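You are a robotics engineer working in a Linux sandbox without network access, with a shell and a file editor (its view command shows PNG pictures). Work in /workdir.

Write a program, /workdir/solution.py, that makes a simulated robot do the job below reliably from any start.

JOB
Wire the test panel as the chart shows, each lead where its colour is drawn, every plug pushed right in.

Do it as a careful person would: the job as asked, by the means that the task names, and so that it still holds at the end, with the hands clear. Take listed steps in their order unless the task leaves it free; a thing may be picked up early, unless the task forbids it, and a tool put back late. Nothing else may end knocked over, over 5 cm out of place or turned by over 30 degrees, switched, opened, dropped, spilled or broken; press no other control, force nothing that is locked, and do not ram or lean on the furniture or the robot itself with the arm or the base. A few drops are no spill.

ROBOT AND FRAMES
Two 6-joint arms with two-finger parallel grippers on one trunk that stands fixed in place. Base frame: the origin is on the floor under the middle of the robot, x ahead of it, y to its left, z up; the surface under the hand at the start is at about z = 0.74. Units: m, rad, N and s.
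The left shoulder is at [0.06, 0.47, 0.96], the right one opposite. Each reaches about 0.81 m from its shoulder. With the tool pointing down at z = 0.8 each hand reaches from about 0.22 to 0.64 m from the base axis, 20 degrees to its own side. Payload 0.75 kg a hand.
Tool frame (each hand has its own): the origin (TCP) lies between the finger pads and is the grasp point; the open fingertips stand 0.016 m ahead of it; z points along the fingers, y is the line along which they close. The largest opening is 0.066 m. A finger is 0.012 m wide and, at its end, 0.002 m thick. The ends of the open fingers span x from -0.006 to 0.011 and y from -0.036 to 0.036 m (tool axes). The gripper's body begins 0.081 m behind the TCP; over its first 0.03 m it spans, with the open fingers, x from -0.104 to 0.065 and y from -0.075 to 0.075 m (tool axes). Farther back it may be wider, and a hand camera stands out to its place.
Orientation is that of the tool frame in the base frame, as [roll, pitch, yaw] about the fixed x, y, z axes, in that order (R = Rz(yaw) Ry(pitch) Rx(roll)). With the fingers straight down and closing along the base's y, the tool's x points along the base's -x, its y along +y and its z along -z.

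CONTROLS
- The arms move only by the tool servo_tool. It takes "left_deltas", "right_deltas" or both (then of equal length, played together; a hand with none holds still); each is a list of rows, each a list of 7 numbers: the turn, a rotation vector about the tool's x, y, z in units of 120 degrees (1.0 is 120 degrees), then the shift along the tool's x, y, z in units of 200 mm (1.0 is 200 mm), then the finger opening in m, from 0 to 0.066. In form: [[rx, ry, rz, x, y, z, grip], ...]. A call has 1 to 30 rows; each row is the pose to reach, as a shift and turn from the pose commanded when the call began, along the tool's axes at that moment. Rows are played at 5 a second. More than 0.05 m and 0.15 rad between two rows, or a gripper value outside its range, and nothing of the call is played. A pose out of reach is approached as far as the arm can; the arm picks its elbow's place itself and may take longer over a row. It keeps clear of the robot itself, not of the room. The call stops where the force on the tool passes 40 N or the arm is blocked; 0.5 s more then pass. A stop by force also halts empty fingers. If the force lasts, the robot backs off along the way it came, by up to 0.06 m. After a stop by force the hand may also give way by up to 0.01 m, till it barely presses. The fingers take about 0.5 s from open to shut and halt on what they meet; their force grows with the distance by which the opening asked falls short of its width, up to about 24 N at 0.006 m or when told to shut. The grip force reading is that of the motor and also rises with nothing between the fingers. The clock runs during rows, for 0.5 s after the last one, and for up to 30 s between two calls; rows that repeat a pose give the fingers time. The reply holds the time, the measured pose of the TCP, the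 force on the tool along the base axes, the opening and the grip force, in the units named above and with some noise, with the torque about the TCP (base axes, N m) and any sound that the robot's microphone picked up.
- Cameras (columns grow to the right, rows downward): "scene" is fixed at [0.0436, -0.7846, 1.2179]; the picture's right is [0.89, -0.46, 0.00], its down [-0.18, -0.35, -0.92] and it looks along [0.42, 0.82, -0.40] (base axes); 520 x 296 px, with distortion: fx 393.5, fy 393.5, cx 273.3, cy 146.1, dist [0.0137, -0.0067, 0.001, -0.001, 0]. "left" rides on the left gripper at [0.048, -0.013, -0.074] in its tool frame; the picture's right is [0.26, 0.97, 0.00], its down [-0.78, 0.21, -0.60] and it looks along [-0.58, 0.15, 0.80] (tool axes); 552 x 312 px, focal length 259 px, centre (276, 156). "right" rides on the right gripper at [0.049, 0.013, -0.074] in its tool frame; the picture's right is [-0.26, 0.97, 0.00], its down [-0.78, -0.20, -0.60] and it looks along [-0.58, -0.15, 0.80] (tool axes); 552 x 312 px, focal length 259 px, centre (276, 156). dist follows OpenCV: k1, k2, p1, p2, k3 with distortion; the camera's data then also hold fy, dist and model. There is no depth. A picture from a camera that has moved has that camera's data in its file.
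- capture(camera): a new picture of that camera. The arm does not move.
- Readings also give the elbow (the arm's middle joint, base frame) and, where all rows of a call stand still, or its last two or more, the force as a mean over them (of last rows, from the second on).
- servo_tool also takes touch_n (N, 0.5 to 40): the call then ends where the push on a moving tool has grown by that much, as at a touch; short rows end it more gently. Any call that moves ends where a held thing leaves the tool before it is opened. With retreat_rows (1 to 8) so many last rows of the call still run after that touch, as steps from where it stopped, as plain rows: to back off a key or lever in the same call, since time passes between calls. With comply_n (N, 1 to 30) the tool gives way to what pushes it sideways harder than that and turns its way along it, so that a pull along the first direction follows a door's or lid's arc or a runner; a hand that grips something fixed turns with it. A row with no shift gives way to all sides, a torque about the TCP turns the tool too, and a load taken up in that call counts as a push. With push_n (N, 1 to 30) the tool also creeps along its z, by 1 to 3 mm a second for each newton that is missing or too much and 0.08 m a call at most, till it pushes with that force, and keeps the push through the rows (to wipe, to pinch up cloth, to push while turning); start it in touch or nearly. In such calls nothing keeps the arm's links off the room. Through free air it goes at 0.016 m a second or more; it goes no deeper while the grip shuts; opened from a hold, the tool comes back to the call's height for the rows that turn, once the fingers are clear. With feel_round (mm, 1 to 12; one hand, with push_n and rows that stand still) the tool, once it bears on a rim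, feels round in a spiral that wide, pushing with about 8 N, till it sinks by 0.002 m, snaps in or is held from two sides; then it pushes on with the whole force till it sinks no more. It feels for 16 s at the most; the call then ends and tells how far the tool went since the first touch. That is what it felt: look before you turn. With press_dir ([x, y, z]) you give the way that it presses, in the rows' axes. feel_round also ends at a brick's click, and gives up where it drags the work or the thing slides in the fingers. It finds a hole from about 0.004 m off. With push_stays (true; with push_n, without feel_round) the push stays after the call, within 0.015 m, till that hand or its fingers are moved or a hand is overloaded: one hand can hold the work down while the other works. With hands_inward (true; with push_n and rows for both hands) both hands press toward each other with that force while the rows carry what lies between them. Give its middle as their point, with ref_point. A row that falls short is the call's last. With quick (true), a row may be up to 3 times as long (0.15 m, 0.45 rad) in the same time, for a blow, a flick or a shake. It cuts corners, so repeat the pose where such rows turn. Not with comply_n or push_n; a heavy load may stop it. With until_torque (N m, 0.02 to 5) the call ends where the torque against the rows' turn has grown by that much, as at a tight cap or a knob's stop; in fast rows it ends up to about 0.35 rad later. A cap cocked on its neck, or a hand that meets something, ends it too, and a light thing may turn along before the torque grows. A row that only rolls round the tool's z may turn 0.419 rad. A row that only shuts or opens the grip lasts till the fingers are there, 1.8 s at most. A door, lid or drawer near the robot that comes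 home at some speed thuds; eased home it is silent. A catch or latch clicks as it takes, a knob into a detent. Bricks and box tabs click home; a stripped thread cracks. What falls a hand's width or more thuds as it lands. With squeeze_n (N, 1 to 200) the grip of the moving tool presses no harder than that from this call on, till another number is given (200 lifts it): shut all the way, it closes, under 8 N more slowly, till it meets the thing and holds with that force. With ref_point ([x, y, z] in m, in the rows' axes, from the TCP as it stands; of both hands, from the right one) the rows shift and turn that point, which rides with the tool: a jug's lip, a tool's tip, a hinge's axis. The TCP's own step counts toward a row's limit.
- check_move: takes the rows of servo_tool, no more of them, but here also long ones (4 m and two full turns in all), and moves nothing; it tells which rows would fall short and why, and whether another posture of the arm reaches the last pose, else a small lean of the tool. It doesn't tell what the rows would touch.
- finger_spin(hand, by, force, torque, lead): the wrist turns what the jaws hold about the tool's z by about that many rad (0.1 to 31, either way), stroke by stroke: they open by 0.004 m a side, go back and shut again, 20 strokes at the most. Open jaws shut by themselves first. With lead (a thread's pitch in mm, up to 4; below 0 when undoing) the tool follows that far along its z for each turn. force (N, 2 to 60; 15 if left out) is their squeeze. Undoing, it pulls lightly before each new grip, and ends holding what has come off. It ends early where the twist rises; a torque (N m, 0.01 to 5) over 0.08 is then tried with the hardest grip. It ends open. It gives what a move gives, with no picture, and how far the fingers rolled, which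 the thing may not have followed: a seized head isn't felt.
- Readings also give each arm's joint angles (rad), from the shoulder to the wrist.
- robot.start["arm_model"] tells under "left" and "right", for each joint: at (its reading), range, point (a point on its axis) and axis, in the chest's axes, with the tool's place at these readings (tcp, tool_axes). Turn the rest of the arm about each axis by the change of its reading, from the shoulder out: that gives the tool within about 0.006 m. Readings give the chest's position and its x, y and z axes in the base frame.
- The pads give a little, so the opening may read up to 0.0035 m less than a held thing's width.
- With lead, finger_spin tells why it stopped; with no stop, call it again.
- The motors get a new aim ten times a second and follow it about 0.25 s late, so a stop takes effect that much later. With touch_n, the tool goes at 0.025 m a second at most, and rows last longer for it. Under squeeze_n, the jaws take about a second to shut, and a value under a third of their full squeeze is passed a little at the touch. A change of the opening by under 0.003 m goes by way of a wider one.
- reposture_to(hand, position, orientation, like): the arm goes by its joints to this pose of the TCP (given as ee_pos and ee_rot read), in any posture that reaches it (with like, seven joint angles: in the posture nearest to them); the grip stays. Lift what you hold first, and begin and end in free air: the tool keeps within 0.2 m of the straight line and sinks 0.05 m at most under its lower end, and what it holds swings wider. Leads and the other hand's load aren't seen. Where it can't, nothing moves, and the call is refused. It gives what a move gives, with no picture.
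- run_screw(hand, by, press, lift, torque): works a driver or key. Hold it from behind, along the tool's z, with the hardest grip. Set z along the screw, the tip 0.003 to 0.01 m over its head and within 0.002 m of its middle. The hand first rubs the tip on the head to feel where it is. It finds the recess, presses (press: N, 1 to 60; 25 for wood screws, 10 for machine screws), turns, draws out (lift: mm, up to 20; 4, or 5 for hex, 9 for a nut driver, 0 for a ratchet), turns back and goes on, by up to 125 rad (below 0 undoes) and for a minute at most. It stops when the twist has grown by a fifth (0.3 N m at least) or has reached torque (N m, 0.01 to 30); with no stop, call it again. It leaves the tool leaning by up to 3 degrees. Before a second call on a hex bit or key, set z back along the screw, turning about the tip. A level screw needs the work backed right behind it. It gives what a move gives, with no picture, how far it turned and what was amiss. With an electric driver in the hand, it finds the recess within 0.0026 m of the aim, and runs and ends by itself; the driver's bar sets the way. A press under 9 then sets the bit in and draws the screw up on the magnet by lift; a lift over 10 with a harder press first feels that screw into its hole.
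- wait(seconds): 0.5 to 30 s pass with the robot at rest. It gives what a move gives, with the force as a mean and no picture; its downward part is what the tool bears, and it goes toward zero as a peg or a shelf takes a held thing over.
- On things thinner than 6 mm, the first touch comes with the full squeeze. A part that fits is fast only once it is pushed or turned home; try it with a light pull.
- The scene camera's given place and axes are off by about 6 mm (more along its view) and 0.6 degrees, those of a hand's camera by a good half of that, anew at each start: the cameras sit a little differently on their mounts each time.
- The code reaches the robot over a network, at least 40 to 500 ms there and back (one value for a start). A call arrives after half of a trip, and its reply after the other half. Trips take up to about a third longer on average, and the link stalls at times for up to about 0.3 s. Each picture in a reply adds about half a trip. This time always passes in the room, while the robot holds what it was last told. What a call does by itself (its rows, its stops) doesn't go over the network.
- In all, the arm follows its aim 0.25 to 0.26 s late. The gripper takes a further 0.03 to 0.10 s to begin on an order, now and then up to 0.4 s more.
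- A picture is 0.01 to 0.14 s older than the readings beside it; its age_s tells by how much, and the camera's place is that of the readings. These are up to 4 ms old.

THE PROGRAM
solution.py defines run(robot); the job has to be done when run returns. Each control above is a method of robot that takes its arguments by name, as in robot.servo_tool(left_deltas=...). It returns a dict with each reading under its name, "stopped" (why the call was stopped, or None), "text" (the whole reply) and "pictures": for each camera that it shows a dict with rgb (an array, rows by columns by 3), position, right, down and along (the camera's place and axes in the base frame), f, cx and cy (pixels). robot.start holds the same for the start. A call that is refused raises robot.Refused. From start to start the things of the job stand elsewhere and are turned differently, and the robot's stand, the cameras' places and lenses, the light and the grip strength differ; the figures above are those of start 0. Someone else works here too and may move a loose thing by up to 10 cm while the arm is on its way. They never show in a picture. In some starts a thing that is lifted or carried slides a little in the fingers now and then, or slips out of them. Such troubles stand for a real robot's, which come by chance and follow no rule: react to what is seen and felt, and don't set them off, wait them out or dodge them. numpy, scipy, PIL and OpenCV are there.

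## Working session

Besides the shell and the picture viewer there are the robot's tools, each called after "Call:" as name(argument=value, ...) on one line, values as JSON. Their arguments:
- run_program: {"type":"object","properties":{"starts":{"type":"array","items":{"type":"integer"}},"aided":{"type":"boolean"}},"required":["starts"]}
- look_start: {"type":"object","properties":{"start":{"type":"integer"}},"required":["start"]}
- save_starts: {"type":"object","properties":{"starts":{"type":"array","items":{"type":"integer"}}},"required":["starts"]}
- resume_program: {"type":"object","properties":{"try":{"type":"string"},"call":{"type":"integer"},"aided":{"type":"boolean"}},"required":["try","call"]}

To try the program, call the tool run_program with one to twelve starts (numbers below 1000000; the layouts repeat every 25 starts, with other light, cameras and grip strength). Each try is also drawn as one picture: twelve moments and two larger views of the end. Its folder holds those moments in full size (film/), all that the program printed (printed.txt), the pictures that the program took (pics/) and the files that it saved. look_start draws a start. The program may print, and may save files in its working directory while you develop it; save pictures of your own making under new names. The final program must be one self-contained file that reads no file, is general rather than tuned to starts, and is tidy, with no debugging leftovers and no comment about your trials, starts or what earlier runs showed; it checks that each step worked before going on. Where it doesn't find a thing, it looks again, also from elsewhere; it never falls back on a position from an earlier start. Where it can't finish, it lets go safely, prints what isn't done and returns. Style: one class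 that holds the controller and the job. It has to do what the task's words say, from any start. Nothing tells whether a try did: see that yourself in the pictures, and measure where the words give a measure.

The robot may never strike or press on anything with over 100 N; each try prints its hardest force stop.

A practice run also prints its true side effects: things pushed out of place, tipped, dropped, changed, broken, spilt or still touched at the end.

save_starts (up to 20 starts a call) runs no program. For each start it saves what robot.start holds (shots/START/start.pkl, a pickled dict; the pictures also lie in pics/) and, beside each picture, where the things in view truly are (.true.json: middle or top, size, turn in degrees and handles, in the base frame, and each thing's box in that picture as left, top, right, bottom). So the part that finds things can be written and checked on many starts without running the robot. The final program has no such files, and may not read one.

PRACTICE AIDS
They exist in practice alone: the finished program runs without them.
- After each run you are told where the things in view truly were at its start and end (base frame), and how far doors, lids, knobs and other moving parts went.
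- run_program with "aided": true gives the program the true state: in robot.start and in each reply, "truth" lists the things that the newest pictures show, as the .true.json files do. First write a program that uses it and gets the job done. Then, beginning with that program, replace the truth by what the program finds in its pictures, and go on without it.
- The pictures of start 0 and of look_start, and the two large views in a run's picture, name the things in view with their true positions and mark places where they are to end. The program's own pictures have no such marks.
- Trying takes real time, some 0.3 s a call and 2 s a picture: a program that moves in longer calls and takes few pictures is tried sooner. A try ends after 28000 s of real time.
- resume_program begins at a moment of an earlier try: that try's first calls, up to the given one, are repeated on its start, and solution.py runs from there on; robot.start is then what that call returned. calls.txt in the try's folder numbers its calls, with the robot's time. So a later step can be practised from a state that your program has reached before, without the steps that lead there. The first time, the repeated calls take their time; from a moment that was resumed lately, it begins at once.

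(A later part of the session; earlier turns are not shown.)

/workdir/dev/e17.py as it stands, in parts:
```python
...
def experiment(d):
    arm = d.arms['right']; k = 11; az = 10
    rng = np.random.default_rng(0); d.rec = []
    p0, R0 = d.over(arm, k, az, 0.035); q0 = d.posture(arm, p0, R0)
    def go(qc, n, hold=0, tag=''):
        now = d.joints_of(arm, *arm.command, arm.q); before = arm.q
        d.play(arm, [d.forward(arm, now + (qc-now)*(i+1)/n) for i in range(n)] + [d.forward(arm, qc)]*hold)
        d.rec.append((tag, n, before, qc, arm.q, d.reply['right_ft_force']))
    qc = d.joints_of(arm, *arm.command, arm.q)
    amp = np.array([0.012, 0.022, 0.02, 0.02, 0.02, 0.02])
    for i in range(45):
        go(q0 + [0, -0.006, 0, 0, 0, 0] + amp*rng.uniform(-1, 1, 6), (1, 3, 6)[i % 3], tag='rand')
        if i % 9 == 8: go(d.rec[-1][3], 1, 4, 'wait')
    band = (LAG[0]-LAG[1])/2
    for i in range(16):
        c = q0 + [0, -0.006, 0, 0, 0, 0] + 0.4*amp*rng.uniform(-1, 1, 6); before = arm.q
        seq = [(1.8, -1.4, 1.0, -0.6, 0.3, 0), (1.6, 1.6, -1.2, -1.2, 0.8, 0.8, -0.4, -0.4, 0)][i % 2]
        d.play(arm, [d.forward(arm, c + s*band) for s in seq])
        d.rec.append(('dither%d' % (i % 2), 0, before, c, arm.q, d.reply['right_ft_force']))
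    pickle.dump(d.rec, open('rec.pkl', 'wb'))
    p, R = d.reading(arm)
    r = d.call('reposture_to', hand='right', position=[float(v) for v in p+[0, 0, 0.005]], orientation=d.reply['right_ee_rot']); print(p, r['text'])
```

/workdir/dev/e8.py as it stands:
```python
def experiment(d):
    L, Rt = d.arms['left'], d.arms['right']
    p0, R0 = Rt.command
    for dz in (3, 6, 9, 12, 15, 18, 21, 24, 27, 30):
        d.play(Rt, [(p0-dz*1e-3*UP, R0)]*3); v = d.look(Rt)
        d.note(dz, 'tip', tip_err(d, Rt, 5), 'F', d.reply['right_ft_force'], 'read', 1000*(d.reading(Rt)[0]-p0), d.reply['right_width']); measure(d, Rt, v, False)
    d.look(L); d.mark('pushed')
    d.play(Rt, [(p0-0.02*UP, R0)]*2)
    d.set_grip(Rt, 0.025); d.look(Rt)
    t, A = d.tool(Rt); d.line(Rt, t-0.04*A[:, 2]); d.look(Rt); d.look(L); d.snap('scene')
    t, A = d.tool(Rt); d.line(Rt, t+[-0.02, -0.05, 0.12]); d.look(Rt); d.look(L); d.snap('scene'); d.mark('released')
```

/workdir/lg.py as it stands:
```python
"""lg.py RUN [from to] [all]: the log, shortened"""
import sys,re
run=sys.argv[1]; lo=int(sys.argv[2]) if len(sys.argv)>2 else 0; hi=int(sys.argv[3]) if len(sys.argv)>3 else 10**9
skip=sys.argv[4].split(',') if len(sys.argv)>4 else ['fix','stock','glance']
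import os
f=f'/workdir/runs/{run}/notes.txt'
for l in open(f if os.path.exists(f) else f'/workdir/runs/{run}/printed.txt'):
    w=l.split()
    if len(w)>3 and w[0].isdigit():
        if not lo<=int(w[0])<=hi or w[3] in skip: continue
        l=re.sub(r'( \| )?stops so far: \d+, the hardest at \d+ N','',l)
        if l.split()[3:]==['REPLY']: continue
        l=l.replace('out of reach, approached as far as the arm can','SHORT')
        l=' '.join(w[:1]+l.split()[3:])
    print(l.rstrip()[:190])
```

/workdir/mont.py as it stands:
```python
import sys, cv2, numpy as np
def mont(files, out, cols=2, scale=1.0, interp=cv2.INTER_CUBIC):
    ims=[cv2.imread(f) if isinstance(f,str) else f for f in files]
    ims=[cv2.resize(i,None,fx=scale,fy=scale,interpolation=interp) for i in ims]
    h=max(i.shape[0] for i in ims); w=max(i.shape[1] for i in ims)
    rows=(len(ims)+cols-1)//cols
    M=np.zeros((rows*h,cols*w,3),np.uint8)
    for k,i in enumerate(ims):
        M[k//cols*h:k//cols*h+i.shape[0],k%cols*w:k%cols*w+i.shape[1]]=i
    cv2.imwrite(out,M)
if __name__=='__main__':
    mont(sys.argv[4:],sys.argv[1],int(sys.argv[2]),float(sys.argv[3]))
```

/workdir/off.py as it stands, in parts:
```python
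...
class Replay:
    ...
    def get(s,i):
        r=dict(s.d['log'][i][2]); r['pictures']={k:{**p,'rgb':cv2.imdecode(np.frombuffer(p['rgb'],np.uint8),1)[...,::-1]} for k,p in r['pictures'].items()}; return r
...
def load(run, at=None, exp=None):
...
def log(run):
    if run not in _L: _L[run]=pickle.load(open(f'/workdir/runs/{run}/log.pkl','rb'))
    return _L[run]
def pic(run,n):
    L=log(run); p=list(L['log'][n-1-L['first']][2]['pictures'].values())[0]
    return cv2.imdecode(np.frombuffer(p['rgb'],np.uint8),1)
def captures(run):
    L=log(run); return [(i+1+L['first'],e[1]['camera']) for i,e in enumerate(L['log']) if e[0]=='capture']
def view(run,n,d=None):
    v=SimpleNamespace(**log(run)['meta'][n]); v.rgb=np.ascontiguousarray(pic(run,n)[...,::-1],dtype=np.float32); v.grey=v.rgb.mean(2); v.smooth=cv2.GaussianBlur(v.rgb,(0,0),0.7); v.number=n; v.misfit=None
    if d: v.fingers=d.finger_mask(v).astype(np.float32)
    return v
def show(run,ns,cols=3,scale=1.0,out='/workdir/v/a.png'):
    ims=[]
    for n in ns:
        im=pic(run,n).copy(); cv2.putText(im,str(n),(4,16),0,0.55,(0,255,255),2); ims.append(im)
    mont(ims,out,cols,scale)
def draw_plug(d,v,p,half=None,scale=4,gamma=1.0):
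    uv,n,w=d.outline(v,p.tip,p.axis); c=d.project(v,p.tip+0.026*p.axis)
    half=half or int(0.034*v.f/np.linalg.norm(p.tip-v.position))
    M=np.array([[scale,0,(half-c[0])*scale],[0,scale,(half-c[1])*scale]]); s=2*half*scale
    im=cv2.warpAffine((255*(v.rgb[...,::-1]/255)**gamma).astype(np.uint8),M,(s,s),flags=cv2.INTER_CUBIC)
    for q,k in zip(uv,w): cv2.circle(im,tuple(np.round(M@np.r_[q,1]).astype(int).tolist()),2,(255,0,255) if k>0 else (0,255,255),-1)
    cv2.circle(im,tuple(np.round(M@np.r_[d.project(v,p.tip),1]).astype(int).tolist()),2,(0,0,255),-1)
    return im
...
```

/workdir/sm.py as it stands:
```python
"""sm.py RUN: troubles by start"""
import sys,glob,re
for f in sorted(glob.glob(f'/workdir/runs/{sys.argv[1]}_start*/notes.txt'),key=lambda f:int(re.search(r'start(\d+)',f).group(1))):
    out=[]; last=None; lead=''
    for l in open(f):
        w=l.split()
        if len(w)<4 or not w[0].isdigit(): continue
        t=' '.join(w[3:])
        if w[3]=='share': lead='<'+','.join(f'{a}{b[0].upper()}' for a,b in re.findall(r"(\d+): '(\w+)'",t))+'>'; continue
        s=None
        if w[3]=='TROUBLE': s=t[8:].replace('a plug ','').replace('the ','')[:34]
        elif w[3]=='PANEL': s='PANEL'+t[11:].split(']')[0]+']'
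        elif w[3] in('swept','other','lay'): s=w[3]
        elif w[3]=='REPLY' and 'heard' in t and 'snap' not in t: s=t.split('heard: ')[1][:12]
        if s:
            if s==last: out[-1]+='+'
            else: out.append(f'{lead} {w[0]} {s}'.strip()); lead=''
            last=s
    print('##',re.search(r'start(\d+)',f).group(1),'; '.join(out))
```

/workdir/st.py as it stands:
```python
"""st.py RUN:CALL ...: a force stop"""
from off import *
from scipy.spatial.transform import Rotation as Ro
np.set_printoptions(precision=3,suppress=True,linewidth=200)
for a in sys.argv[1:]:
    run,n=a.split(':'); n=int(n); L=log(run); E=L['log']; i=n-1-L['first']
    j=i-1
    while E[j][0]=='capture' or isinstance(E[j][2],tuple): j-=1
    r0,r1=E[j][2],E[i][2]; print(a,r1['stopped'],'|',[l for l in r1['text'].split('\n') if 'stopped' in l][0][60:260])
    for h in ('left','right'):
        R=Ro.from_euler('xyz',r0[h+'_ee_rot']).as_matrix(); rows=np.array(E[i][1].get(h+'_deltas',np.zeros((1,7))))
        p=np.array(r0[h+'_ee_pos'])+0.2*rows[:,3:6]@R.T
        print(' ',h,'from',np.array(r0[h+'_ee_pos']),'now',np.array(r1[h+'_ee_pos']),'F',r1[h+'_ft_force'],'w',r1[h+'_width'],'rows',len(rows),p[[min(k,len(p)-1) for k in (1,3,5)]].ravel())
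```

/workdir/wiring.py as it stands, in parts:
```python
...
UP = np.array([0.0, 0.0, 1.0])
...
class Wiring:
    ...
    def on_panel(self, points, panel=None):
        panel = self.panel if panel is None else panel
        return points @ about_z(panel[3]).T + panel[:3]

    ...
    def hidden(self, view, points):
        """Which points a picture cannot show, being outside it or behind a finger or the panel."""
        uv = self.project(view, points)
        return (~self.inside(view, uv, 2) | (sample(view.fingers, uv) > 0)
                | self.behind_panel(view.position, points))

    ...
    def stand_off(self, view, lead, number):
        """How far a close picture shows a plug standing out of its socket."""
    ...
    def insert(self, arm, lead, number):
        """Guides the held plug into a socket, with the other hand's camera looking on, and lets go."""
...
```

Call:
run_program(starts=[34,39,28,41,48,27,33,46,47,43,31,37], aided=false)

```text
start 34: the program ran to its end; ended at 2477 s after 1172 calls; force stops 3, the hardest at 40 N; side effects: test panel was pushed out of place; picture: runs/042_start34/film.png
truly, at the start (base frame, m): red test lead middle [0.37, -0.236, 0.754]; red test plug middle [0.35, -0.14, 0.757], turned -97.0 degrees; red test plug middle [0.39, -0.14, 0.757], turned -86.0 degrees; orange test lead middle [0.45, 0.376, 0.754]; orange test plug middle [0.43, 0.28, 0.757], turned -96.0 degrees; orange test plug middle [0.47, 0.28, 0.757], turned -84.0 degrees; yellow test lead middle [0.292, 0.034, 0.754]; yellow test plug middle [0.272, 0.13, 0.757], turned -72.0 degrees; yellow test plug middle [0.312, 0.13, 0.757], turned -106.0 degrees; black test lead middle [0.53, -0.236, 0.754]; black test plug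 middle [0.51, -0.14, 0.757], turned -106.0 degrees; black test plug middle [0.55, -0.14, 0.757], turned -57.0 degrees; pink test lead middle [0.29, 0.376, 0.754]; pink test plug middle [0.27, 0.28, 0.757], turned -116.0 degrees; pink test plug middle [0.31, 0.28, 0.757], turned -57.0 degrees; blue test lead middle [0.53, 0.376, 0.754]
truly, at the end (base frame, m): red test lead middle [0.387, 0.047, 0.834]; red test plug middle [0.363, -0.014, 0.803], turned -122.0 degrees; red test plug middle [0.331, 0.033, 0.803], turned -176.0 degrees; orange test lead middle [0.446, -0.039, 0.835]; orange test plug middle [0.385, -0.046, 0.803], turned 25.0 degrees; orange test plug middle [0.417, -0.093, 0.803], turned 87.0 degrees; yellow test lead middle [0.438, -0.18, 0.829]; yellow test plug middle [0.392, -0.156, 0.803], turned 178.0 degrees; yellow test plug middle [0.438, -0.124, 0.803], turned -70.0 degrees; black test lead middle [0.307, 0.016, 0.815]; black test plug middle [0.264, 0.033, 0.803], turned -108.0 degrees; black test plug middle [0.31, 0.064, 0.803], turned 124.0 degrees; pink test lead middle [0.344, -0.077, 0.827]; pink test plug middle [0.285, 0.001, 0.803], turned -170.0 degrees; pink test plug middle [0.325, -0.156, 0.803], turned 6.0 degrees; blue test lead middle [0.368, -0.098, 0.835]
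SEATED 17 troubles 16 calls 1172 cpu 496
aborted

start 39: the program ran to its end; ended at 2457 s after 1132 calls; force stops 0; side effects: none; picture: runs/042_start39/film.png
truly, at the start (base frame, m): red test lead middle [0.42, -0.235, 0.754]; red test plug middle [0.4, -0.14, 0.757], turned -97.0 degrees; red test plug middle [0.44, -0.14, 0.757], turned -86.0 degrees; orange test lead middle [0.499, 0.376, 0.754]; orange test plug middle [0.48, 0.28, 0.757], turned -96.0 degrees; orange test plug middle [0.52, 0.28, 0.757], turned -84.0 degrees; yellow test lead middle [0.342, 0.034, 0.754]; yellow test plug middle [0.322, 0.13, 0.757], turned -72.0 degrees; yellow test plug middle [0.362, 0.13, 0.757], turned -106.0 degrees; black test lead middle [0.58, -0.236, 0.754]; black test plug middle [0.56, -0.14, 0.757], turned -106.0 degrees; black test plug middle [0.6, -0.14, 0.757], turned -57.0 degrees; pink test lead middle [0.34, 0.376, 0.754]; pink test plug middle [0.32, 0.28, 0.757], turned -116.0 degrees; pink test plug middle [0.36, 0.28, 0.757], turned -57.0 degrees; blue test lead middle [0.58, 0.376, 0.754]
truly, at the end (base frame, m): red test lead middle [0.57, 0.071, 0.827]; red test plug middle [0.537, 0.079, 0.803], turned 68.0 degrees; red test plug middle [0.54, 0.136, 0.803], turned 114.0 degrees; orange test lead middle [0.56, 0.001, 0.887]; orange test plug middle [0.533, -0.016, 0.803], turned 129.0 degrees; orange test plug middle [0.535, 0.041, 0.803], turned -20.0 degrees; yellow test lead middle [0.497, -0.101, 0.833]; yellow test plug middle [0.475, -0.051, 0.803], turned 143.0 degrees; yellow test plug middle [0.531, -0.054, 0.803], turned -84.0 degrees; black test lead middle [0.503, 0.128, 0.817]; black test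 plug middle [0.485, 0.177, 0.803], turned 69.0 degrees; black test plug middle [0.541, 0.174, 0.803], turned 42.0 degrees; pink test lead middle [0.484, 0.05, 0.818]; pink test plug middle [0.484, 0.139, 0.803], turned -20.0 degrees; pink test plug middle [0.421, -0.011, 0.803], turned 69.0 degrees; blue test lead middle [0.464, 0.003, 0.821]
All leads are plugged in as the chart shows.
SEATED 18 troubles 13 calls 1132 cpu 447

start 28: the program ran to its end; ended at 1818 s after 874 calls; force stops 0; side effects: none; picture: runs/042_start28/film.png
truly, at the start (base frame, m): red test lead middle [0.42, -0.336, 0.754]; red test plug middle [0.4, -0.24, 0.757], turned -97.0 degrees; red test plug middle [0.44, -0.24, 0.757], turned -86.0 degrees; orange test lead middle [0.5, 0.276, 0.754]; orange test plug middle [0.48, 0.18, 0.757], turned -96.0 degrees; orange test plug middle [0.52, 0.18, 0.757], turned -84.0 degrees; yellow test lead middle [0.342, -0.066, 0.754]; yellow test plug middle [0.322, 0.03, 0.757], turned -72.0 degrees; yellow test plug middle [0.362, 0.03, 0.757], turned -106.0 degrees; black test lead middle [0.58, -0.336, 0.754]; black test plug middle [0.56, -0.24, 0.757], turned -106.0 degrees; black test plug middle [0.6, -0.24, 0.757], turned -57.0 degrees; pink test lead middle [0.34, 0.276, 0.754]; pink test plug middle [0.32, 0.18, 0.757], turned -116.0 degrees; pink test plug middle [0.36, 0.18, 0.757], turned -57.0 degrees; blue test lead middle [0.58, 0.276, 0.754]
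truly, at the end (base frame, m): red test lead middle [0.597, 0.023, 0.848]; red test plug middle [0.542, -0.009, 0.803], turned -159.0 degrees; red test plug middle [0.543, 0.048, 0.803], turned 119.0 degrees; orange test lead middle [0.595, -0.087, 0.836]; orange test plug middle [0.542, -0.047, 0.803], turned -31.0 degrees; orange test plug middle [0.541, -0.104, 0.803], turned 26.0 degrees; yellow test lead middle [0.535, -0.102, 0.823]; yellow test plug middle [0.54, -0.142, 0.803], turned -167.0 degrees; black test lead middle [0.535, 0.058, 0.882]; black test plug middle [0.488, 0.087, 0.803], turned -149.0 degrees; black test plug middle [0.544, 0.086, 0.803], turned 86.0 degrees; pink test lead middle [0.491, -0.04, 0.818]; pink test plug middle [0.487, 0.049, 0.803], turned -19.0 degrees; pink test plug middle [0.429, -0.102, 0.803], turned 92.0 degrees; blue test lead middle [0.473, -0.074, 0.831]; blue test plug middle [0.428, -0.14, 0.803], turned 109.0 degrees
All leads are plugged in as the chart shows.
SEATED 18 troubles 2 calls 874 cpu 345

start 41: the program ran to its end; ended at 1648 s after 934 calls; force stops 0; side effects: none; picture: runs/042_start41/film.png
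truly, at the start (base frame, m): red test lead middle [0.42, -0.285, 0.754]; red test plug middle [0.4, -0.19, 0.757], turned -97.0 degrees; red test plug middle [0.44, -0.19, 0.757], turned -86.0 degrees; orange test lead middle [0.5, 0.326, 0.754]; orange test plug middle [0.48, 0.23, 0.757], turned -96.0 degrees; orange test plug middle [0.52, 0.23, 0.757], turned -84.0 degrees; yellow test lead middle [0.342, -0.016, 0.754]; yellow test plug middle [0.322, 0.08, 0.757], turned -72.0 degrees; yellow test plug middle [0.362, 0.08, 0.757], turned -106.0 degrees; black test lead middle [0.58, -0.286, 0.754]; black test plug middle [0.56, -0.19, 0.757], turned -106.0 degrees; black test plug middle [0.6, -0.19, 0.757], turned -57.0 degrees; pink test lead middle [0.34, 0.326, 0.754]; pink test plug middle [0.32, 0.23, 0.757], turned -116.0 degrees; pink test plug middle [0.36, 0.23, 0.757], turned -57.0 degrees; blue test lead middle [0.58, 0.326, 0.754]
truly, at the end (base frame, m): red test lead middle [0.591, 0.064, 0.858]; red test plug middle [0.542, 0.033, 0.803], turned -76.0 degrees; red test plug middle [0.543, 0.09, 0.803], turned 146.0 degrees; orange test lead middle [0.592, -0.04, 0.828]; orange test plug middle [0.541, -0.005, 0.803], turned -27.0 degrees; orange test plug middle [0.539, -0.062, 0.803], turned 42.0 degrees; yellow test lead middle [0.545, -0.072, 0.832]; yellow test plug middle [0.538, -0.1, 0.803], turned -161.0 degrees; yellow test plug middle [0.482, -0.099, 0.803], turned 50.0 degrees; black test lead middle [0.524, 0.081, 0.821]; black test plug middle [0.488, 0.129, 0.803], turned 62.0 degrees; black test plug middle [0.544, 0.128, 0.803], turned 137.0 degrees; pink test lead middle [0.484, 0.0, 0.826]; pink test plug middle [0.487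, 0.091, 0.804], turned 164.0 degrees; pink test plug middle [0.427, -0.059, 0.803], turned -32.0 degrees; blue test lead middle [0.496, -0.037, 0.838]
All leads are plugged in as the chart shows.
SEATED 18 troubles 2 calls 934 cpu 307

start 48: the program ran to its end; ended at 1578 s after 691 calls; force stops 0; side effects: none; picture: runs/042_start48/film.png
truly, at the start (base frame, m): red test lead middle [0.37, -0.286, 0.754]; red test plug middle [0.35, -0.19, 0.757], turned -97.0 degrees; red test plug middle [0.39, -0.19, 0.757], turned -86.0 degrees; orange test lead middle [0.45, 0.326, 0.754]; orange test plug middle [0.43, 0.23, 0.757], turned -96.0 degrees; orange test plug middle [0.47, 0.23, 0.757], turned -84.0 degrees; yellow test lead middle [0.292, -0.016, 0.754]; yellow test plug middle [0.272, 0.08, 0.757], turned -72.0 degrees; yellow test plug middle [0.312, 0.08, 0.757], turned -106.0 degrees; black test lead middle [0.53, -0.286, 0.754]; black test plug middle [0.51, -0.19, 0.757], turned -106.0 degrees; black test plug middle [0.55, -0.19, 0.757], turned -57.0 degrees; pink test lead middle [0.29, 0.326, 0.754]; pink test plug middle [0.27, 0.23, 0.757], turned -116.0 degrees; pink test plug middle [0.31, 0.23, 0.757], turned -57.0 degrees; blue test lead middle [0.53, 0.326, 0.754]
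truly, at the end (base frame, m): red test lead middle [0.549, 0.071, 0.842]; red test plug middle [0.496, 0.039, 0.803], turned -160.0 degrees; red test plug middle [0.496, 0.096, 0.803], turned 100.0 degrees; orange test lead middle [0.547, -0.032, 0.828]; orange test plug middle [0.496, 0.001, 0.803], turned -25.0 degrees; yellow test lead middle [0.465, -0.136, 0.879]; yellow test plug middle [0.44, -0.094, 0.803], turned 142.0 degrees; yellow test plug middle [0.496, -0.094, 0.803], turned -18.0 degrees; black test lead middle [0.471, 0.187, 0.84]; black test plug middle [0.496, 0.134, 0.803], turned 18.0 degrees; black test plug middle [0.44, 0.134, 0.803], turned -142.0 degrees; pink test lead middle [0.406, 0.029, 0.844]; pink test plug middle [0.384, -0.056, 0.803], turned -32.0 degrees; pink test plug middle [0.44, 0.096, 0.803], turned 128.0 degrees; blue test lead middle [0.452, -0.032, 0.847]; blue test plug middle [0.384, -0.094, 0.803], turned -26.0 degrees
All leads are plugged in as the chart shows.
SEATED 18 troubles 0 calls 691 cpu 238

start 27: the program ran to its end; ended at 1772 s after 759 calls; force stops 1, the hardest at 40 N; side effects: none; picture: runs/042_start27/film.png
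truly, at the start (base frame, m): red test lead middle [0.37, -0.235, 0.754]; red test plug middle [0.35, -0.14, 0.757], turned -97.0 degrees; red test plug middle [0.39, -0.14, 0.757], turned -86.0 degrees; orange test lead middle [0.449, 0.376, 0.754]; orange test plug middle [0.43, 0.28, 0.757], turned -96.0 degrees; orange test plug middle [0.47, 0.28, 0.757], turned -84.0 degrees; yellow test lead middle [0.292, 0.034, 0.754]; yellow test plug middle [0.272, 0.13, 0.757], turned -72.0 degrees; yellow test plug middle [0.312, 0.13, 0.757], turned -106.0 degrees; black test lead middle [0.53, -0.236, 0.754]; black test plug middle [0.51, -0.14, 0.757], turned -106.0 degrees; black test plug middle [0.55, -0.14, 0.757], turned -57.0 degrees; pink test lead middle [0.29, 0.376, 0.754]; pink test plug middle [0.27, 0.28, 0.757], turned -116.0 degrees; pink test plug middle [0.31, 0.28, 0.757], turned -57.0 degrees; blue test lead middle [0.53, 0.376, 0.754]
truly, at the end (base frame, m): red test lead middle [0.547, 0.128, 0.861]; red test plug middle [0.496, 0.089, 0.806], turned -154.0 degrees; red test plug middle [0.496, 0.146, 0.803], turned 160.0 degrees; orange test lead middle [0.549, 0.02, 0.832]; orange test plug middle [0.496, 0.051, 0.803], turned -19.0 degrees; orange test plug middle [0.496, -0.006, 0.803], turned 77.0 degrees; yellow test lead middle [0.466, -0.093, 0.835]; yellow test plug middle [0.44, -0.044, 0.803], turned 149.0 degrees; yellow test plug middle [0.496, -0.044, 0.803], turned -78.0 degrees; black test lead middle [0.482, 0.137, 0.821]; black test plug middle [0.44, 0.184, 0.803], turned 171.0 degrees; black test plug middle [0.496, 0.184, 0.803], turned 89.0 degrees; pink test lead middle [0.452, 0.053, 0.849]; pink test plug middle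 [0.384, -0.006, 0.803], turned -24.0 degrees; pink test plug middle [0.44, 0.146, 0.803], turned 76.0 degrees; blue test lead middle [0.449, 0.019, 0.86]
All leads are plugged in as the chart shows.
SEATED 18 troubles 1 calls 759 cpu 311

start 33: the program ran to its end; ended at 1401 s after 766 calls; force stops 0; side effects: none; picture: runs/042_start33/film.png
truly, at the start (base frame, m): red test lead middle [0.42, -0.385, 0.754]; red test plug middle [0.4, -0.29, 0.757], turned -97.0 degrees; red test plug middle [0.44, -0.29, 0.757], turned -86.0 degrees; orange test lead middle [0.5, 0.226, 0.754]; orange test plug middle [0.48, 0.13, 0.757], turned -96.0 degrees; orange test plug middle [0.52, 0.13, 0.757], turned -84.0 degrees; yellow test lead middle [0.342, -0.116, 0.754]; yellow test plug middle [0.322, -0.02, 0.757], turned -72.0 degrees; yellow test plug middle [0.362, -0.02, 0.757], turned -106.0 degrees; black test lead middle [0.58, -0.386, 0.754]; black test plug middle [0.56, -0.29, 0.757], turned -106.0 degrees; black test plug middle [0.6, -0.29, 0.757], turned -57.0 degrees; pink test lead middle [0.34, 0.226, 0.754]; pink test plug middle [0.32, 0.13, 0.757], turned -116.0 degrees; pink test plug middle [0.36, 0.13, 0.757], turned -57.0 degrees; blue test lead middle [0.58, 0.226, 0.754]
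truly, at the end (base frame, m): red test lead middle [0.6, -0.028, 0.841]; red test plug middle [0.546, -0.06, 0.803], turned -162.0 degrees; red test plug middle [0.546, -0.003, 0.803], turned 112.0 degrees; orange test lead middle [0.538, -0.084, 0.827]; orange test plug middle [0.546, -0.155, 0.803], turned 104.0 degrees; orange test plug middle [0.546, -0.098, 0.803], turned 41.0 degrees; yellow test lead middle [0.516, -0.144, 0.831]; yellow test plug middle [0.546, -0.193, 0.803], turned -120.0 degrees; yellow test plug middle [0.49, -0.193, 0.803], turned -179.0 degrees; black test lead middle [0.554, 0.009, 0.871]; black test plug middle [0.49, 0.035, 0.803], turned -156.0 degrees; black test plug middle [0.546, 0.035, 0.803], turned 120.0 degrees; pink test lead middle [0.501, -0.095, 0.853]; pink test plug middle [0.434, -0.155, 0.803], turned -36.0 degrees; pink test plug middle [0.49, -0.003, 0.803], turned 117.0 degrees; blue test lead middle [0.505, -0.125, 0.854]
All leads are plugged in as the chart shows.
SEATED 18 troubles 0 calls 766 cpu 284

start 46: the program ran to its end; ended at 1596 s after 916 calls; force stops 1, the hardest at 40 N; side effects: none; picture: runs/042_start46/film.png
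truly, at the start (base frame, m): red test lead middle [0.42, -0.235, 0.754]; red test plug middle [0.4, -0.14, 0.757], turned -97.0 degrees; red test plug middle [0.44, -0.14, 0.757], turned -86.0 degrees; orange test lead middle [0.499, 0.376, 0.754]; orange test plug middle [0.48, 0.28, 0.757], turned -96.0 degrees; orange test plug middle [0.52, 0.28, 0.757], turned -84.0 degrees; yellow test lead middle [0.342, 0.034, 0.754]; yellow test plug middle [0.322, 0.13, 0.757], turned -72.0 degrees; yellow test plug middle [0.362, 0.13, 0.757], turned -106.0 degrees; black test lead middle [0.58, -0.236, 0.754]; black test plug middle [0.56, -0.14, 0.757], turned -106.0 degrees; black test plug middle [0.6, -0.14, 0.757], turned -57.0 degrees; pink test lead middle [0.34, 0.376, 0.754]; pink test plug middle [0.32, 0.28, 0.757], turned -116.0 degrees; pink test plug middle [0.36, 0.28, 0.757], turned -57.0 degrees; blue test lead middle [0.58, 0.376, 0.754]
truly, at the end (base frame, m): red test lead middle [0.584, 0.087, 0.841]; red test plug middle [0.543, 0.091, 0.803], turned 80.0 degrees; red test plug middle [0.542, 0.148, 0.803], turned 148.0 degrees; orange test lead middle [0.598, 0.021, 0.834]; orange test plug middle [0.544, 0.053, 0.803], turned -17.0 degrees; orange test plug middle [0.545, -0.004, 0.803], turned 57.0 degrees; yellow test lead middle [0.516, -0.09, 0.83]; yellow test plug middle [0.489, -0.043, 0.803], turned 153.0 degrees; yellow test plug middle [0.545, -0.042, 0.803], turned -91.0 degrees; black test lead middle [0.501, 0.142, 0.815]; black test plug middle [0.542, 0.186, 0.803], turned 39.0 degrees; pink test lead middle [0.493, 0.065, 0.813]; pink test plug middle [0.486, 0.147, 0.803], turned -53.0 degrees; pink test plug middle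 [0.432, -0.006, 0.803], turned 89.0 degrees; blue test lead middle [0.501, 0.019, 0.847]; blue test plug middle [0.433, -0.044, 0.803], turned -24.0 degrees
All leads are plugged in as the chart shows.
SEATED 18 troubles 2 calls 916 cpu 320

start 47: the program ran to its end; ended at 1482 s after 734 calls; force stops 0; side effects: none; picture: runs/042_start47/film.png
truly, at the start (base frame, m): red test lead middle [0.42, -0.336, 0.754]; red test plug middle [0.4, -0.24, 0.757], turned -97.0 degrees; red test plug middle [0.44, -0.24, 0.757], turned -86.0 degrees; orange test lead middle [0.5, 0.276, 0.754]; orange test plug middle [0.48, 0.18, 0.757], turned -96.0 degrees; orange test plug middle [0.52, 0.18, 0.757], turned -84.0 degrees; yellow test lead middle [0.342, -0.066, 0.754]; yellow test plug middle [0.322, 0.03, 0.757], turned -72.0 degrees; yellow test plug middle [0.362, 0.03, 0.757], turned -106.0 degrees; black test lead middle [0.58, -0.336, 0.754]; black test plug middle [0.56, -0.24, 0.757], turned -106.0 degrees; black test plug middle [0.6, -0.24, 0.757], turned -57.0 degrees; pink test lead middle [0.34, 0.276, 0.754]; pink test plug middle [0.32, 0.18, 0.757], turned -116.0 degrees; pink test plug middle [0.36, 0.18, 0.757], turned -57.0 degrees; blue test lead middle [0.58, 0.276, 0.754]
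truly, at the end (base frame, m): red test lead middle [0.6, 0.023, 0.85]; red test plug middle [0.546, -0.011, 0.803], turned -157.0 degrees; red test plug middle [0.546, 0.046, 0.803], turned 132.0 degrees; orange test lead middle [0.565, -0.088, 0.888]; orange test plug middle [0.546, -0.106, 0.803], turned 85.0 degrees; orange test plug middle [0.546, -0.049, 0.803], turned -35.0 degrees; yellow test lead middle [0.54, -0.103, 0.824]; yellow test plug middle [0.49, -0.144, 0.803], turned 34.0 degrees; yellow test plug middle [0.546, -0.144, 0.803], turned -163.0 degrees; black test lead middle [0.52, 0.131, 0.831]; black test plug middle [0.546, 0.084, 0.803], turned 83.0 degrees; black test plug middle [0.49, 0.084, 0.803], turned -149.0 degrees; pink test lead middle [0.501, -0.045, 0.835]; pink test plug middle [0.434, -0.106, 0.803], turned 117.0 degrees; pink test plug middle [0.49, 0.046, 0.803], turned -16.0 degrees; blue test lead middle [0.501, -0.076, 0.861]
All leads are plugged in as the chart shows.
SEATED 18 troubles 0 calls 734 cpu 297

start 43: the program ran to its end; ended at 1347 s after 739 calls; force stops 0; side effects: none; picture: runs/042_start43/film.png
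truly, at the start (base frame, m): red test lead middle [0.42, -0.286, 0.754]; red test plug middle [0.4, -0.19, 0.757], turned -97.0 degrees; red test plug middle [0.44, -0.19, 0.757], turned -86.0 degrees; orange test lead middle [0.5, 0.326, 0.754]; orange test plug middle [0.48, 0.23, 0.757], turned -96.0 degrees; orange test plug middle [0.52, 0.23, 0.757], turned -84.0 degrees; yellow test lead middle [0.342, -0.016, 0.754]; yellow test plug middle [0.322, 0.08, 0.757], turned -72.0 degrees; yellow test plug middle [0.362, 0.08, 0.757], turned -106.0 degrees; black test lead middle [0.58, -0.286, 0.754]; black test plug middle [0.56, -0.19, 0.757], turned -106.0 degrees; black test plug middle [0.6, -0.19, 0.757], turned -57.0 degrees; pink test lead middle [0.34, 0.326, 0.754]; pink test plug middle [0.32, 0.23, 0.757], turned -116.0 degrees; pink test plug middle [0.36, 0.23, 0.757], turned -57.0 degrees; blue test lead middle [0.58, 0.326, 0.754]
truly, at the end (base frame, m): red test lead middle [0.599, 0.076, 0.851]; red test plug middle [0.545, 0.039, 0.803], turned -155.0 degrees; red test plug middle [0.546, 0.096, 0.803], turned 140.0 degrees; orange test lead middle [0.599, -0.032, 0.835]; orange test plug middle [0.545, 0.001, 0.803], turned -20.0 degrees; orange test plug middle [0.545, -0.056, 0.803], turned 46.0 degrees; yellow test lead middle [0.527, -0.094, 0.891]; yellow test plug middle [0.489, -0.094, 0.803], turned -2.0 degrees; yellow test plug middle [0.545, -0.094, 0.803], turned -165.0 degrees; black test lead middle [0.526, 0.085, 0.823]; black test plug middle [0.49, 0.134, 0.803], turned 66.0 degrees; black test plug middle [0.546, 0.134, 0.803], turned 134.0 degrees; pink test lead middle [0.491, 0.007, 0.867]; pink test plug middle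 [0.433, -0.056, 0.803], turned -31.0 degrees; pink test plug middle [0.49, 0.096, 0.803], turned 106.0 degrees; blue test lead middle [0.492, -0.024, 0.872]
All leads are plugged in as the chart shows.
SEATED 18 troubles 0 calls 739 cpu 293

start 31: the program ran to its end; ended at 1235 s after 681 calls; force stops 0; side effects: none; picture: runs/042_start31/film.png
truly, at the start (base frame, m): red test lead middle [0.37, -0.286, 0.754]; red test plug middle [0.35, -0.19, 0.757], turned -97.0 degrees; red test plug middle [0.39, -0.19, 0.757], turned -86.0 degrees; orange test lead middle [0.45, 0.326, 0.754]; orange test plug middle [0.43, 0.23, 0.757], turned -96.0 degrees; orange test plug middle [0.47, 0.23, 0.757], turned -84.0 degrees; yellow test lead middle [0.292, -0.016, 0.754]; yellow test plug middle [0.272, 0.08, 0.757], turned -72.0 degrees; yellow test plug middle [0.312, 0.08, 0.757], turned -106.0 degrees; black test lead middle [0.53, -0.286, 0.754]; black test plug middle [0.51, -0.19, 0.757], turned -106.0 degrees; black test plug middle [0.55, -0.19, 0.757], turned -57.0 degrees; pink test lead middle [0.29, 0.326, 0.754]; pink test plug middle [0.27, 0.23, 0.757], turned -116.0 degrees; pink test plug middle [0.31, 0.23, 0.757], turned -57.0 degrees; blue test lead middle [0.53, 0.326, 0.754]
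truly, at the end (base frame, m): red test lead middle [0.549, 0.073, 0.841]; red test plug middle [0.495, 0.039, 0.803], turned -155.0 degrees; red test plug middle [0.495, 0.096, 0.803], turned 100.0 degrees; orange test lead middle [0.548, -0.031, 0.831]; yellow test lead middle [0.465, -0.145, 0.839]; yellow test plug middle [0.439, -0.094, 0.803], turned 150.0 degrees; yellow test plug middle [0.495, -0.094, 0.803], turned -75.0 degrees; black test lead middle [0.501, 0.106, 0.869]; black test plug middle [0.439, 0.134, 0.803], turned -141.0 degrees; black test plug middle [0.495, 0.134, 0.803], turned 89.0 degrees; pink test lead middle [0.401, 0.033, 0.844]; pink test plug middle [0.383, -0.056, 0.803], turned -26.0 degrees; pink test plug middle [0.439, 0.096, 0.803], turned 125.0 degrees; blue test lead middle [0.452, -0.032, 0.849]; blue test plug middle [0.383, -0.094, 0.803], turned -18.0 degrees; blue test plug middle [0.439, 0.058, 0.803], turned 74.0 degrees
All leads are plugged in as the chart shows.
SEATED 18 troubles 0 calls 681 cpu 245

start 37: the program ran to its end; ended at 1405 s after 768 calls; force stops 0; side effects: none; picture: runs/042_start37/film.png
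truly, at the start (base frame, m): red test lead middle [0.37, -0.335, 0.754]; red test plug middle [0.35, -0.24, 0.757], turned -97.0 degrees; red test plug middle [0.39, -0.24, 0.757], turned -86.0 degrees; orange test lead middle [0.45, 0.276, 0.754]; orange test plug middle [0.43, 0.18, 0.757], turned -96.0 degrees; orange test plug middle [0.47, 0.18, 0.757], turned -84.0 degrees; yellow test lead middle [0.292, -0.066, 0.754]; yellow test plug middle [0.272, 0.03, 0.757], turned -72.0 degrees; yellow test plug middle [0.312, 0.03, 0.757], turned -106.0 degrees; black test lead middle [0.53, -0.336, 0.754]; black test plug middle [0.51, -0.24, 0.757], turned -106.0 degrees; black test plug middle [0.55, -0.24, 0.757], turned -57.0 degrees; pink test lead middle [0.29, 0.276, 0.754]; pink test plug middle [0.27, 0.18, 0.757], turned -116.0 degrees; pink test plug middle [0.31, 0.18, 0.757], turned -57.0 degrees; blue test lead middle [0.53, 0.276, 0.754]
truly, at the end (base frame, m): red test lead middle [0.548, 0.02, 0.85]; red test plug middle [0.493, -0.013, 0.803], turned -163.0 degrees; red test plug middle [0.495, 0.044, 0.803], turned 138.0 degrees; orange test lead middle [0.544, -0.085, 0.83]; orange test plug middle [0.493, -0.05, 0.803], turned -19.0 degrees; orange test plug middle [0.491, -0.108, 0.803], turned 76.0 degrees; yellow test lead middle [0.461, -0.155, 0.889]; yellow test plug middle [0.435, -0.144, 0.803], turned 39.0 degrees; yellow test plug middle [0.491, -0.146, 0.804], turned -146.0 degrees; black test lead middle [0.508, 0.062, 0.867]; black test plug middle [0.439, 0.083, 0.803], turned -148.0 degrees; black test plug middle [0.495, 0.082, 0.803], turned 83.0 degrees; pink test lead middle [0.447, -0.046, 0.831]; pink test plug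 middle [0.438, 0.046, 0.803], turned -22.0 degrees; pink test plug middle [0.379, -0.105, 0.803], turned 99.0 degrees; blue test lead middle [0.45, -0.077, 0.836]
All leads are plugged in as the chart shows.
SEATED 18 troubles 1 calls 768 cpu 262
```

```bash
cd /workdir; python sm.py 042; grep -n "insert 2 " runs/042_start27/notes.txt
```

```text
## 27 <0L,6L> 97 lay+; <7R,16L> 515 an arm was stopped
## 28 <5R,12R> 104 lay+; <11L,14R> 535 is not where it was seen; 624 has swung in fingers; <10L,13R> 751 swept; 776 PANEL [-0.0026 0.0027 0 -0.0174]
## 31 
## 33 <3R,4R> 103 lay+
## 34 <0L,6L> 100 lay++; <9R,15L> 741 an arm was stopped; 764 other; 767 PANEL [-0.0861 -0.0663 0 0.4472]; 782 other; 784 PANEL [-0.0184 -0.0452 0 0.1105]; 787 an arm did not get to its goal; 798 PANEL [-0.0053 -0.019 0 0.0401]; 828 other; 843 has swung in fingers; 870 other+; 914 an arm was stopped; 941 other+; 988 did not go into its socket; 996 lay; 1001 an arm did not get to its goal; 1007 lay; 1011 an arm did not get to its goal; 1017 lay; 1021 an arm did not get to its goal; 1027 lay; 1031 an arm did not get to its goal; 1037 lay; <9L,15R> 1062 is not where it was seen; 1080 lies where no hand can take it; 1104 is not where it was seen; 1126 pop; 1127 an arm was stopped; 1138 lies where no hand can take it++
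## 37 <5R,12L> 326 other; <11L,14R> 473 left arm cannot reach [ 0.438 -0.1
## 39 <1L,2L> 100 lay+; <10R,13L> 599 swept+; 628 other; 652 has swung in fingers; 663 PANEL [-0.0089 -0.0074 0 -0.0425]; 669 is not where it was seen+++++++; 788 lay; <10R,13L> 959 is not where it was seen+; 1016 fingers did not get round a plug+; 1079 other
## 41 <0L,6L> 100 lay; <1L,2R> 220 swept; 223 other; 244 has swung in fingers; 251 lay; 255 PANEL [-0.0023 -0.0027 0 -0.0345]; <8R,17L> 725 other+; 772 swept; 792 did not go into its socket
## 43 <0L,6L> 98 lay+
## 46 <1L,2L> 100 lay+; <7L,16R> 436 swept; 439 other+; 474 has swung in fingers; <10R,13L> 677 other; 708 did not go into its socket
## 47 <5R,12R> 99 lay+
## 48 
223: 207   570  1095 insert 2 right 25
```

```bash
cd /workdir; python lg.py 042_start27 207 236 fix,stock,glance,flat,width,few,found,plug | cut -c1-170; grep " inspect 2 " runs/042_start27/notes.txt; echo; python lg.py 042_start34 700 770 fix,stock,glance,flat,width,few,found,plug,hold | cut -c1-170; python st.py 042_start34:741 042_start27:515 | cut -c1-200
```

```text
207 MARK (1, 2)
207 insert 2 right 25
209 hold right [23.2 0.1 27.9] 49.21 [0.5919] 0.7489 was [21.5 -0.5 31.2] 48.36 0.7625 1.893
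212 hold right [23.2 0 28.1] 49.6 [0.5069] 0.8328 was [23.2 0.1 27.9] 49.21 0.84 0.1682
212 stereo [21.9 -0.5 30] 47.46 [0.5174 0.5389] moved [-1.3 -0.7 2.1]
213 hover [0.9 0.9 6] 0.4113 0.5
214 dip [0.1 -0.1 -2.7] [-2.5, -7.0, 5.2]
215 rub [0.6 0.1 -5] [6.2, 13.2, -2.5]
216 dip [0.5 0.1 -5.3] [-2.8, -1.7, 3.9]
218 hold right [22.4 -0.5 29.3] 47.98 [0.4965] 0.8845 was [21.9 -0.5 30] 47.46 0.8503 0.6563
218 push 0 [0.9 0.2 -7.8] [-2.6, -1.4, 4.8]
219 push 3 [1.1 0.4 -11.9] [-3.5, -1.1, 10.8]
220 REPLY heard: snap
220 push 7 [1.4 0.6 -15] [-5.9, -7.4, 17.6]
221 push 11 [1.2 0.7 -14.8] [1.8, 3.4, 12.1]
224 withdraw right 1 1 [-0.0553 -0.042 0.0411] [0.1568 0.0667 -0.9854]
225 MARK (1, 2)
225 share {3: 'left', 4: 'right'}
230 pick (3, 4) left 0.9411 48 [-0.0127 -0.6691 -0.7431]
 755  1760  3032 inspect 2 0.7819 0.6075 False

706 MARK (9, 15)
713 in air [0.3159 -0.0145 0.9569] [0.0481 -0.0828 0.9954] [0.9962 0.9451] [0.6655 0.7548] cable [20.1 -19.5 125]
713 air grasp right 1.669 50 0 [0.7194 0.2057 -0.6634] 0.02513
721 MARK (9, 15)
721 insert 9 right 5
728 stereo [26 -0.1 30.9] 49.25 [0.3159 0.3666] moved [-0.3 -0.3 1.9]
730 hover [0.7 2.2 6.8] 0.6405 0.65
731 dip [-0.8 0.2 -3.7] [-1.4, -6.4, 3.9]
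733 push 0 [-0.4 -0.1 -8.2] [-1.1, 2.4, 5.0]
734 push 3 [-0.6 0.2 -12.7] [-7.6, -12.7, 12.4]
735 REPLY heard: snap
735 push 7 [-0.6 0.3 -16.3] [1.6, 3.9, 9.2]
736 push 11 [-0.6 0.3 -16.4] [-1.2, 1.8, 14.8]
739 withdraw right 1 1 [-0.0543 -0.018 0.0392] [0.1671 0.0076 -0.9859]
740 MARK (9, 15)
740 insert 15 left -25
741 REPLY stopped in row 3 (right hand): the force on the tool passed its limit at 40 N (the readings are from after the stop); the commanded pose is now the measured one
741 TROUBLE an arm was stopped
746 withdraw right 1 1 [-0.02 -0.019 0.0594] [0.1271 -0.0646 -0.9898]
747 MARK (9, 15)
747 insert 15 left -25
753 no stereo [False, False]
756 hover [0.7 -0.7 4.3] 0.4225 0.8
757 dip [-1.275 -0.9362 0.0787] [-4.6, 4.5, 11.3]
758 rub [0.3 -2.5 0.1] [3.4, -5.9, -1.3]
759 dip [0.2 -2.6 -0.1] [-3.9, 5.7, 11.4]
764 no stereo [False, False]
764 other lookout
767 PANEL MOVED [-0.0861 -0.0663 0 0.4472] 9
767 no stereo [False, True]
042_start34:741 stopped in row 3 (right hand): the force on the tool passed its limit at 40 N (the readings are from after the stop); the commanded pose is now the measured one | its limit at 40 N (th
  left from [0.496 0.193 0.949] now [0.495 0.202 0.948] F [-8.8, 4.5, -1.6] w 0.0111 rows 16 [0.496 0.21  0.958 0.491 0.212 0.958 0.48  0.202 0.957]
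  right from [0.358 0.046 0.885] now [0.348 0.036 0.88 ] F [2.7, 4.5, -3.1] w 0.0658 rows 16 [0.357 0.027 0.93  0.357 0.015 0.95  0.356 0.008 0.95 ]
042_start27:515 stopped in row 2 (left hand): the force on the tool passed its limit at 40 N (the readings are from after the stop); the commanded pose is now the measured one | ts limit at 40 N (the 
  left from [0.313 0.296 0.78 ] now [0.313 0.291 0.767] F [-0.3, 0.2, -0.2] w 0.03 rows 2 [0.313 0.29  0.765 0.313 0.29  0.765 0.313 0.29  0.765]
  right from [ 0.312 -0.374  1.003] now [ 0.312 -0.374  1.003] F [0.2, -0.1, 0.1] w 0.0659 rows 1 [ 0.312 -0.374  1.003  0.312 -0.374  1.003  0.312 -0.374  1.003]
```

```bash
cd /workdir; python - <<'E'
from off import *
run='042_start27'; L=log(run); n=755
d,G=load(run,max(k for k in L['states'] if k<n)); S=G['SOCKETS']; UP=G['UP']
ims=[]; lead=d.seated[2]; d.quiet=True
for k in sorted(L['meta']):
    if k<220: continue
    v=view(run,k,d)
    if not v.fixed: continue
    p=SimpleNamespace(tip=d.on_panel(S[2])-0.0155*UP,axis=UP); m=p.tip+0.029*UP
    if d.hidden(v,np.array([m,m-0.012*UP,m+0.012*UP])).any(): continue
    s=G['unit'](v.position-m); dist=np.linalg.norm(v.position-m)
    if s[2]<0.6 and dist<0.22:
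        r=d.stand_off(v,lead,2); ims.append((k,r,v,p))
print([(k,round(1000*r,1)) for k,r,v,p in ims])
out=[]
for k,r,v,p in ims[::max(1,len(ims)//10)][:10]:
    im=cv2.resize(draw_plug(d,v,p),(320,320)); cv2.putText(im,'%d %.1f'%(k,1000*r),(4,16),0,0.55,(0,255,255),2); out.append(im)
mont(out,'v/a.png',5,1.0)
E
python off.py 042_start34 3 1.0 742 743 744 && cp v/a.png v/b.png; python - <<'E'
E
```

```text
[(261, np.float64(3.5)), (282, np.float64(3.5)), (291, np.float64(3.5)), (330, np.float64(4.0)), (332, np.float64(3.3)), (401, np.float64(3.5)), (403, np.float64(2.8)), (473, np.float64(3.5)), (475, np.float64(3.5)), (556, np.float64(3.3)), (558, np.float64(3.5)), (569, np.float64(3.5)), (580, np.float64(3.3)), (628, np.float64(3.3)), (630, np.float64(3.5)), (712, np.float64(3.5))]
```

```bash
cd /workdir; cat > /tmp/so.py <<'E'
import sys; sys.path.insert(0,'/workdir')
from off import *
run='042_start27'; L=log(run); n=755
d,G=load(run,max(k for k in L['states'] if k<n)); S=G['SOCKETS']; UP=G['UP']
out=[]
for k in (218,261,282,330,403,473,558,630):
    v=view(run,k,d); p=SimpleNamespace(tip=d.on_panel(S[2])-0.0155*UP,axis=UP)
    im=cv2.resize(draw_plug(d,v,p,scale=6),(320,320))[::-1,::-1].copy(); cv2.putText(im,'%d'%k,(4,16),0,0.55,(0,255,255),2); out.append(im)
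mont(out,'/workdir/v/a.png',4,1.0)
E
python /tmp/so.py
```

```text
(no output)
```

View /workdir/v/a.png

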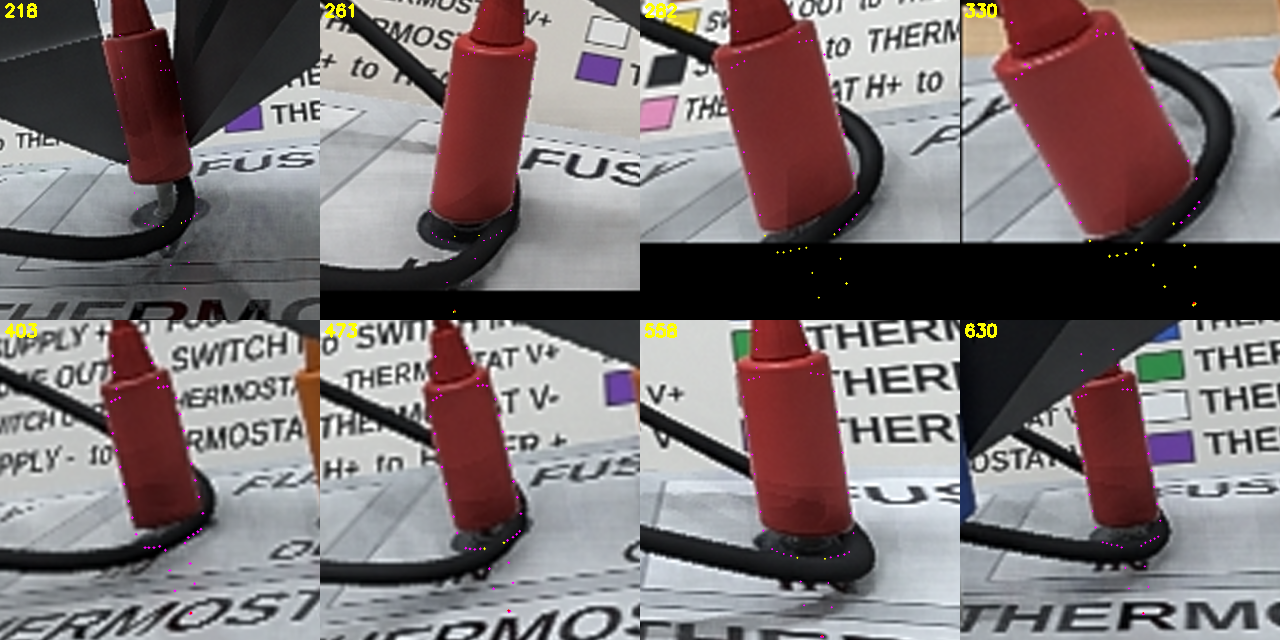

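View /workdir/v/b.png

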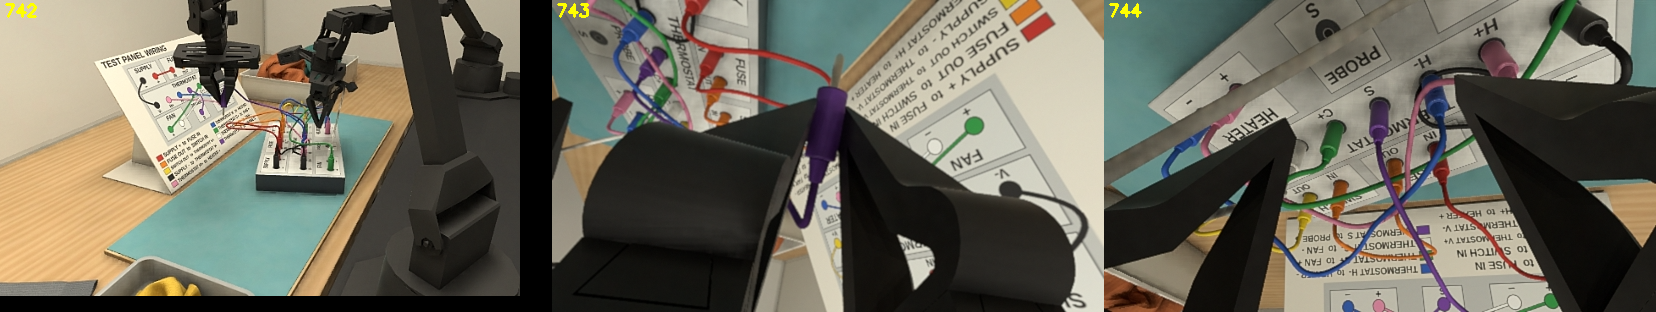

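```bash
cd /workdir; python - <<'E'
from off import *
run='042_start34'; print([c for c in captures(run) if 720<c[0]<770])
ims=[]
for n in (724,728,732,744,749,753):
    try: im=pic(run,n).copy()
    except Exception as e: print(n,e); continue
    im=cv2.resize(im[::-1,::-1],None,fx=1.4,fy=1.4,interpolation=cv2.INTER_CUBIC); cv2.putText(im,str(n),(4,16),0,0.55,(0,255,255),2); ims.append(im)
im=cv2.resize(pic(run,742)[40:220,160:420],None,fx=2.43,fy=2.43,interpolation=cv2.INTER_CUBIC); ims.append(cv2.resize(im,ims[0].shape[1::-1]))
mont(ims[:6],'v/a.png',2,1.0)
L=log(run)
for n in range(735,748):
    nm,a,r=L['log'][n-1]
    if nm!='capture': print(n,len(a.get('right_deltas',[])),np.round(r['right_ee_pos'],3),np.round(r['right_ee_rot'],2),r['right_ft_force'],r['right_width'],r.get('heard'))
E
```

```text
[(721, 'right'), (725, 'right'), (727, 'right'), (728, 'left'), (733, 'right'), (742, 'scene'), (743, 'left'), (744, 'right'), (750, 'left'), (752, 'left'), (753, 'right'), (761, 'left'), (763, 'left'), (764, 'right'), (766, 'left'), (767, 'right')]
724 list index out of range
732 list index out of range
749 list index out of range
735 1 [0.432 0.068 0.817] [3.08 0.85 3.14] [1.6, 3.9, 9.2] 0.0111 snap
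736 1 [0.432 0.068 0.817] [3.08 0.85 3.13] [-1.2, 1.8, 14.8] 0.0111 None
737 2 [0.432 0.068 0.82 ] [3.08 0.83 3.12] [-5.1, -13.2, -5.3] 0.0111 None
738 1 [0.434 0.068 0.822] [3.08 0.85 3.13] [-0.6, -1.4, -2.0] 0.0222 None
739 3 [0.412 0.063 0.852] [3.1  0.84 3.13] [7.6, 16.0, -5.6] 0.0219 None
740 11 [0.358 0.046 0.885] [ 3.14  0.15 -3.13] [-5.6, -13.9, -9.9] 0.0214 None
741 16 [0.348 0.036 0.88 ] [-3.1   0.12 -3.11] [2.7, 4.5, -3.1] 0.0658 None
745 1 [0.351 0.034 0.88 ] [-3.1   0.12 -3.11] [-1.6, -4.8, -2.2] 0.0218 None
746 3 [0.342 0.036 0.921] [-3.08  0.11 -3.1 ] [-2.5, -3.8, -3.1] 0.0216 None
747 3 [0.319 0.016 0.986] [-3.08  0.11 -3.09] [7.3, 16.9, 3.3] 0.0216 None
```

```bash
cd /workdir; python - <<'E'
from off import *
run='042_start34'
ims=[]
for n in (725,733,728,744,753,764):
    im=pic(run,n).copy()
    im=cv2.resize(im[::-1,::-1],None,fx=1.3,fy=1.3,interpolation=cv2.INTER_CUBIC); cv2.putText(im,str(n),(4,16),0,0.55,(0,255,255),2); ims.append(im)
mont(ims[:6],'v/a.png',2,1.0)
E
```

```text
(no output)
```

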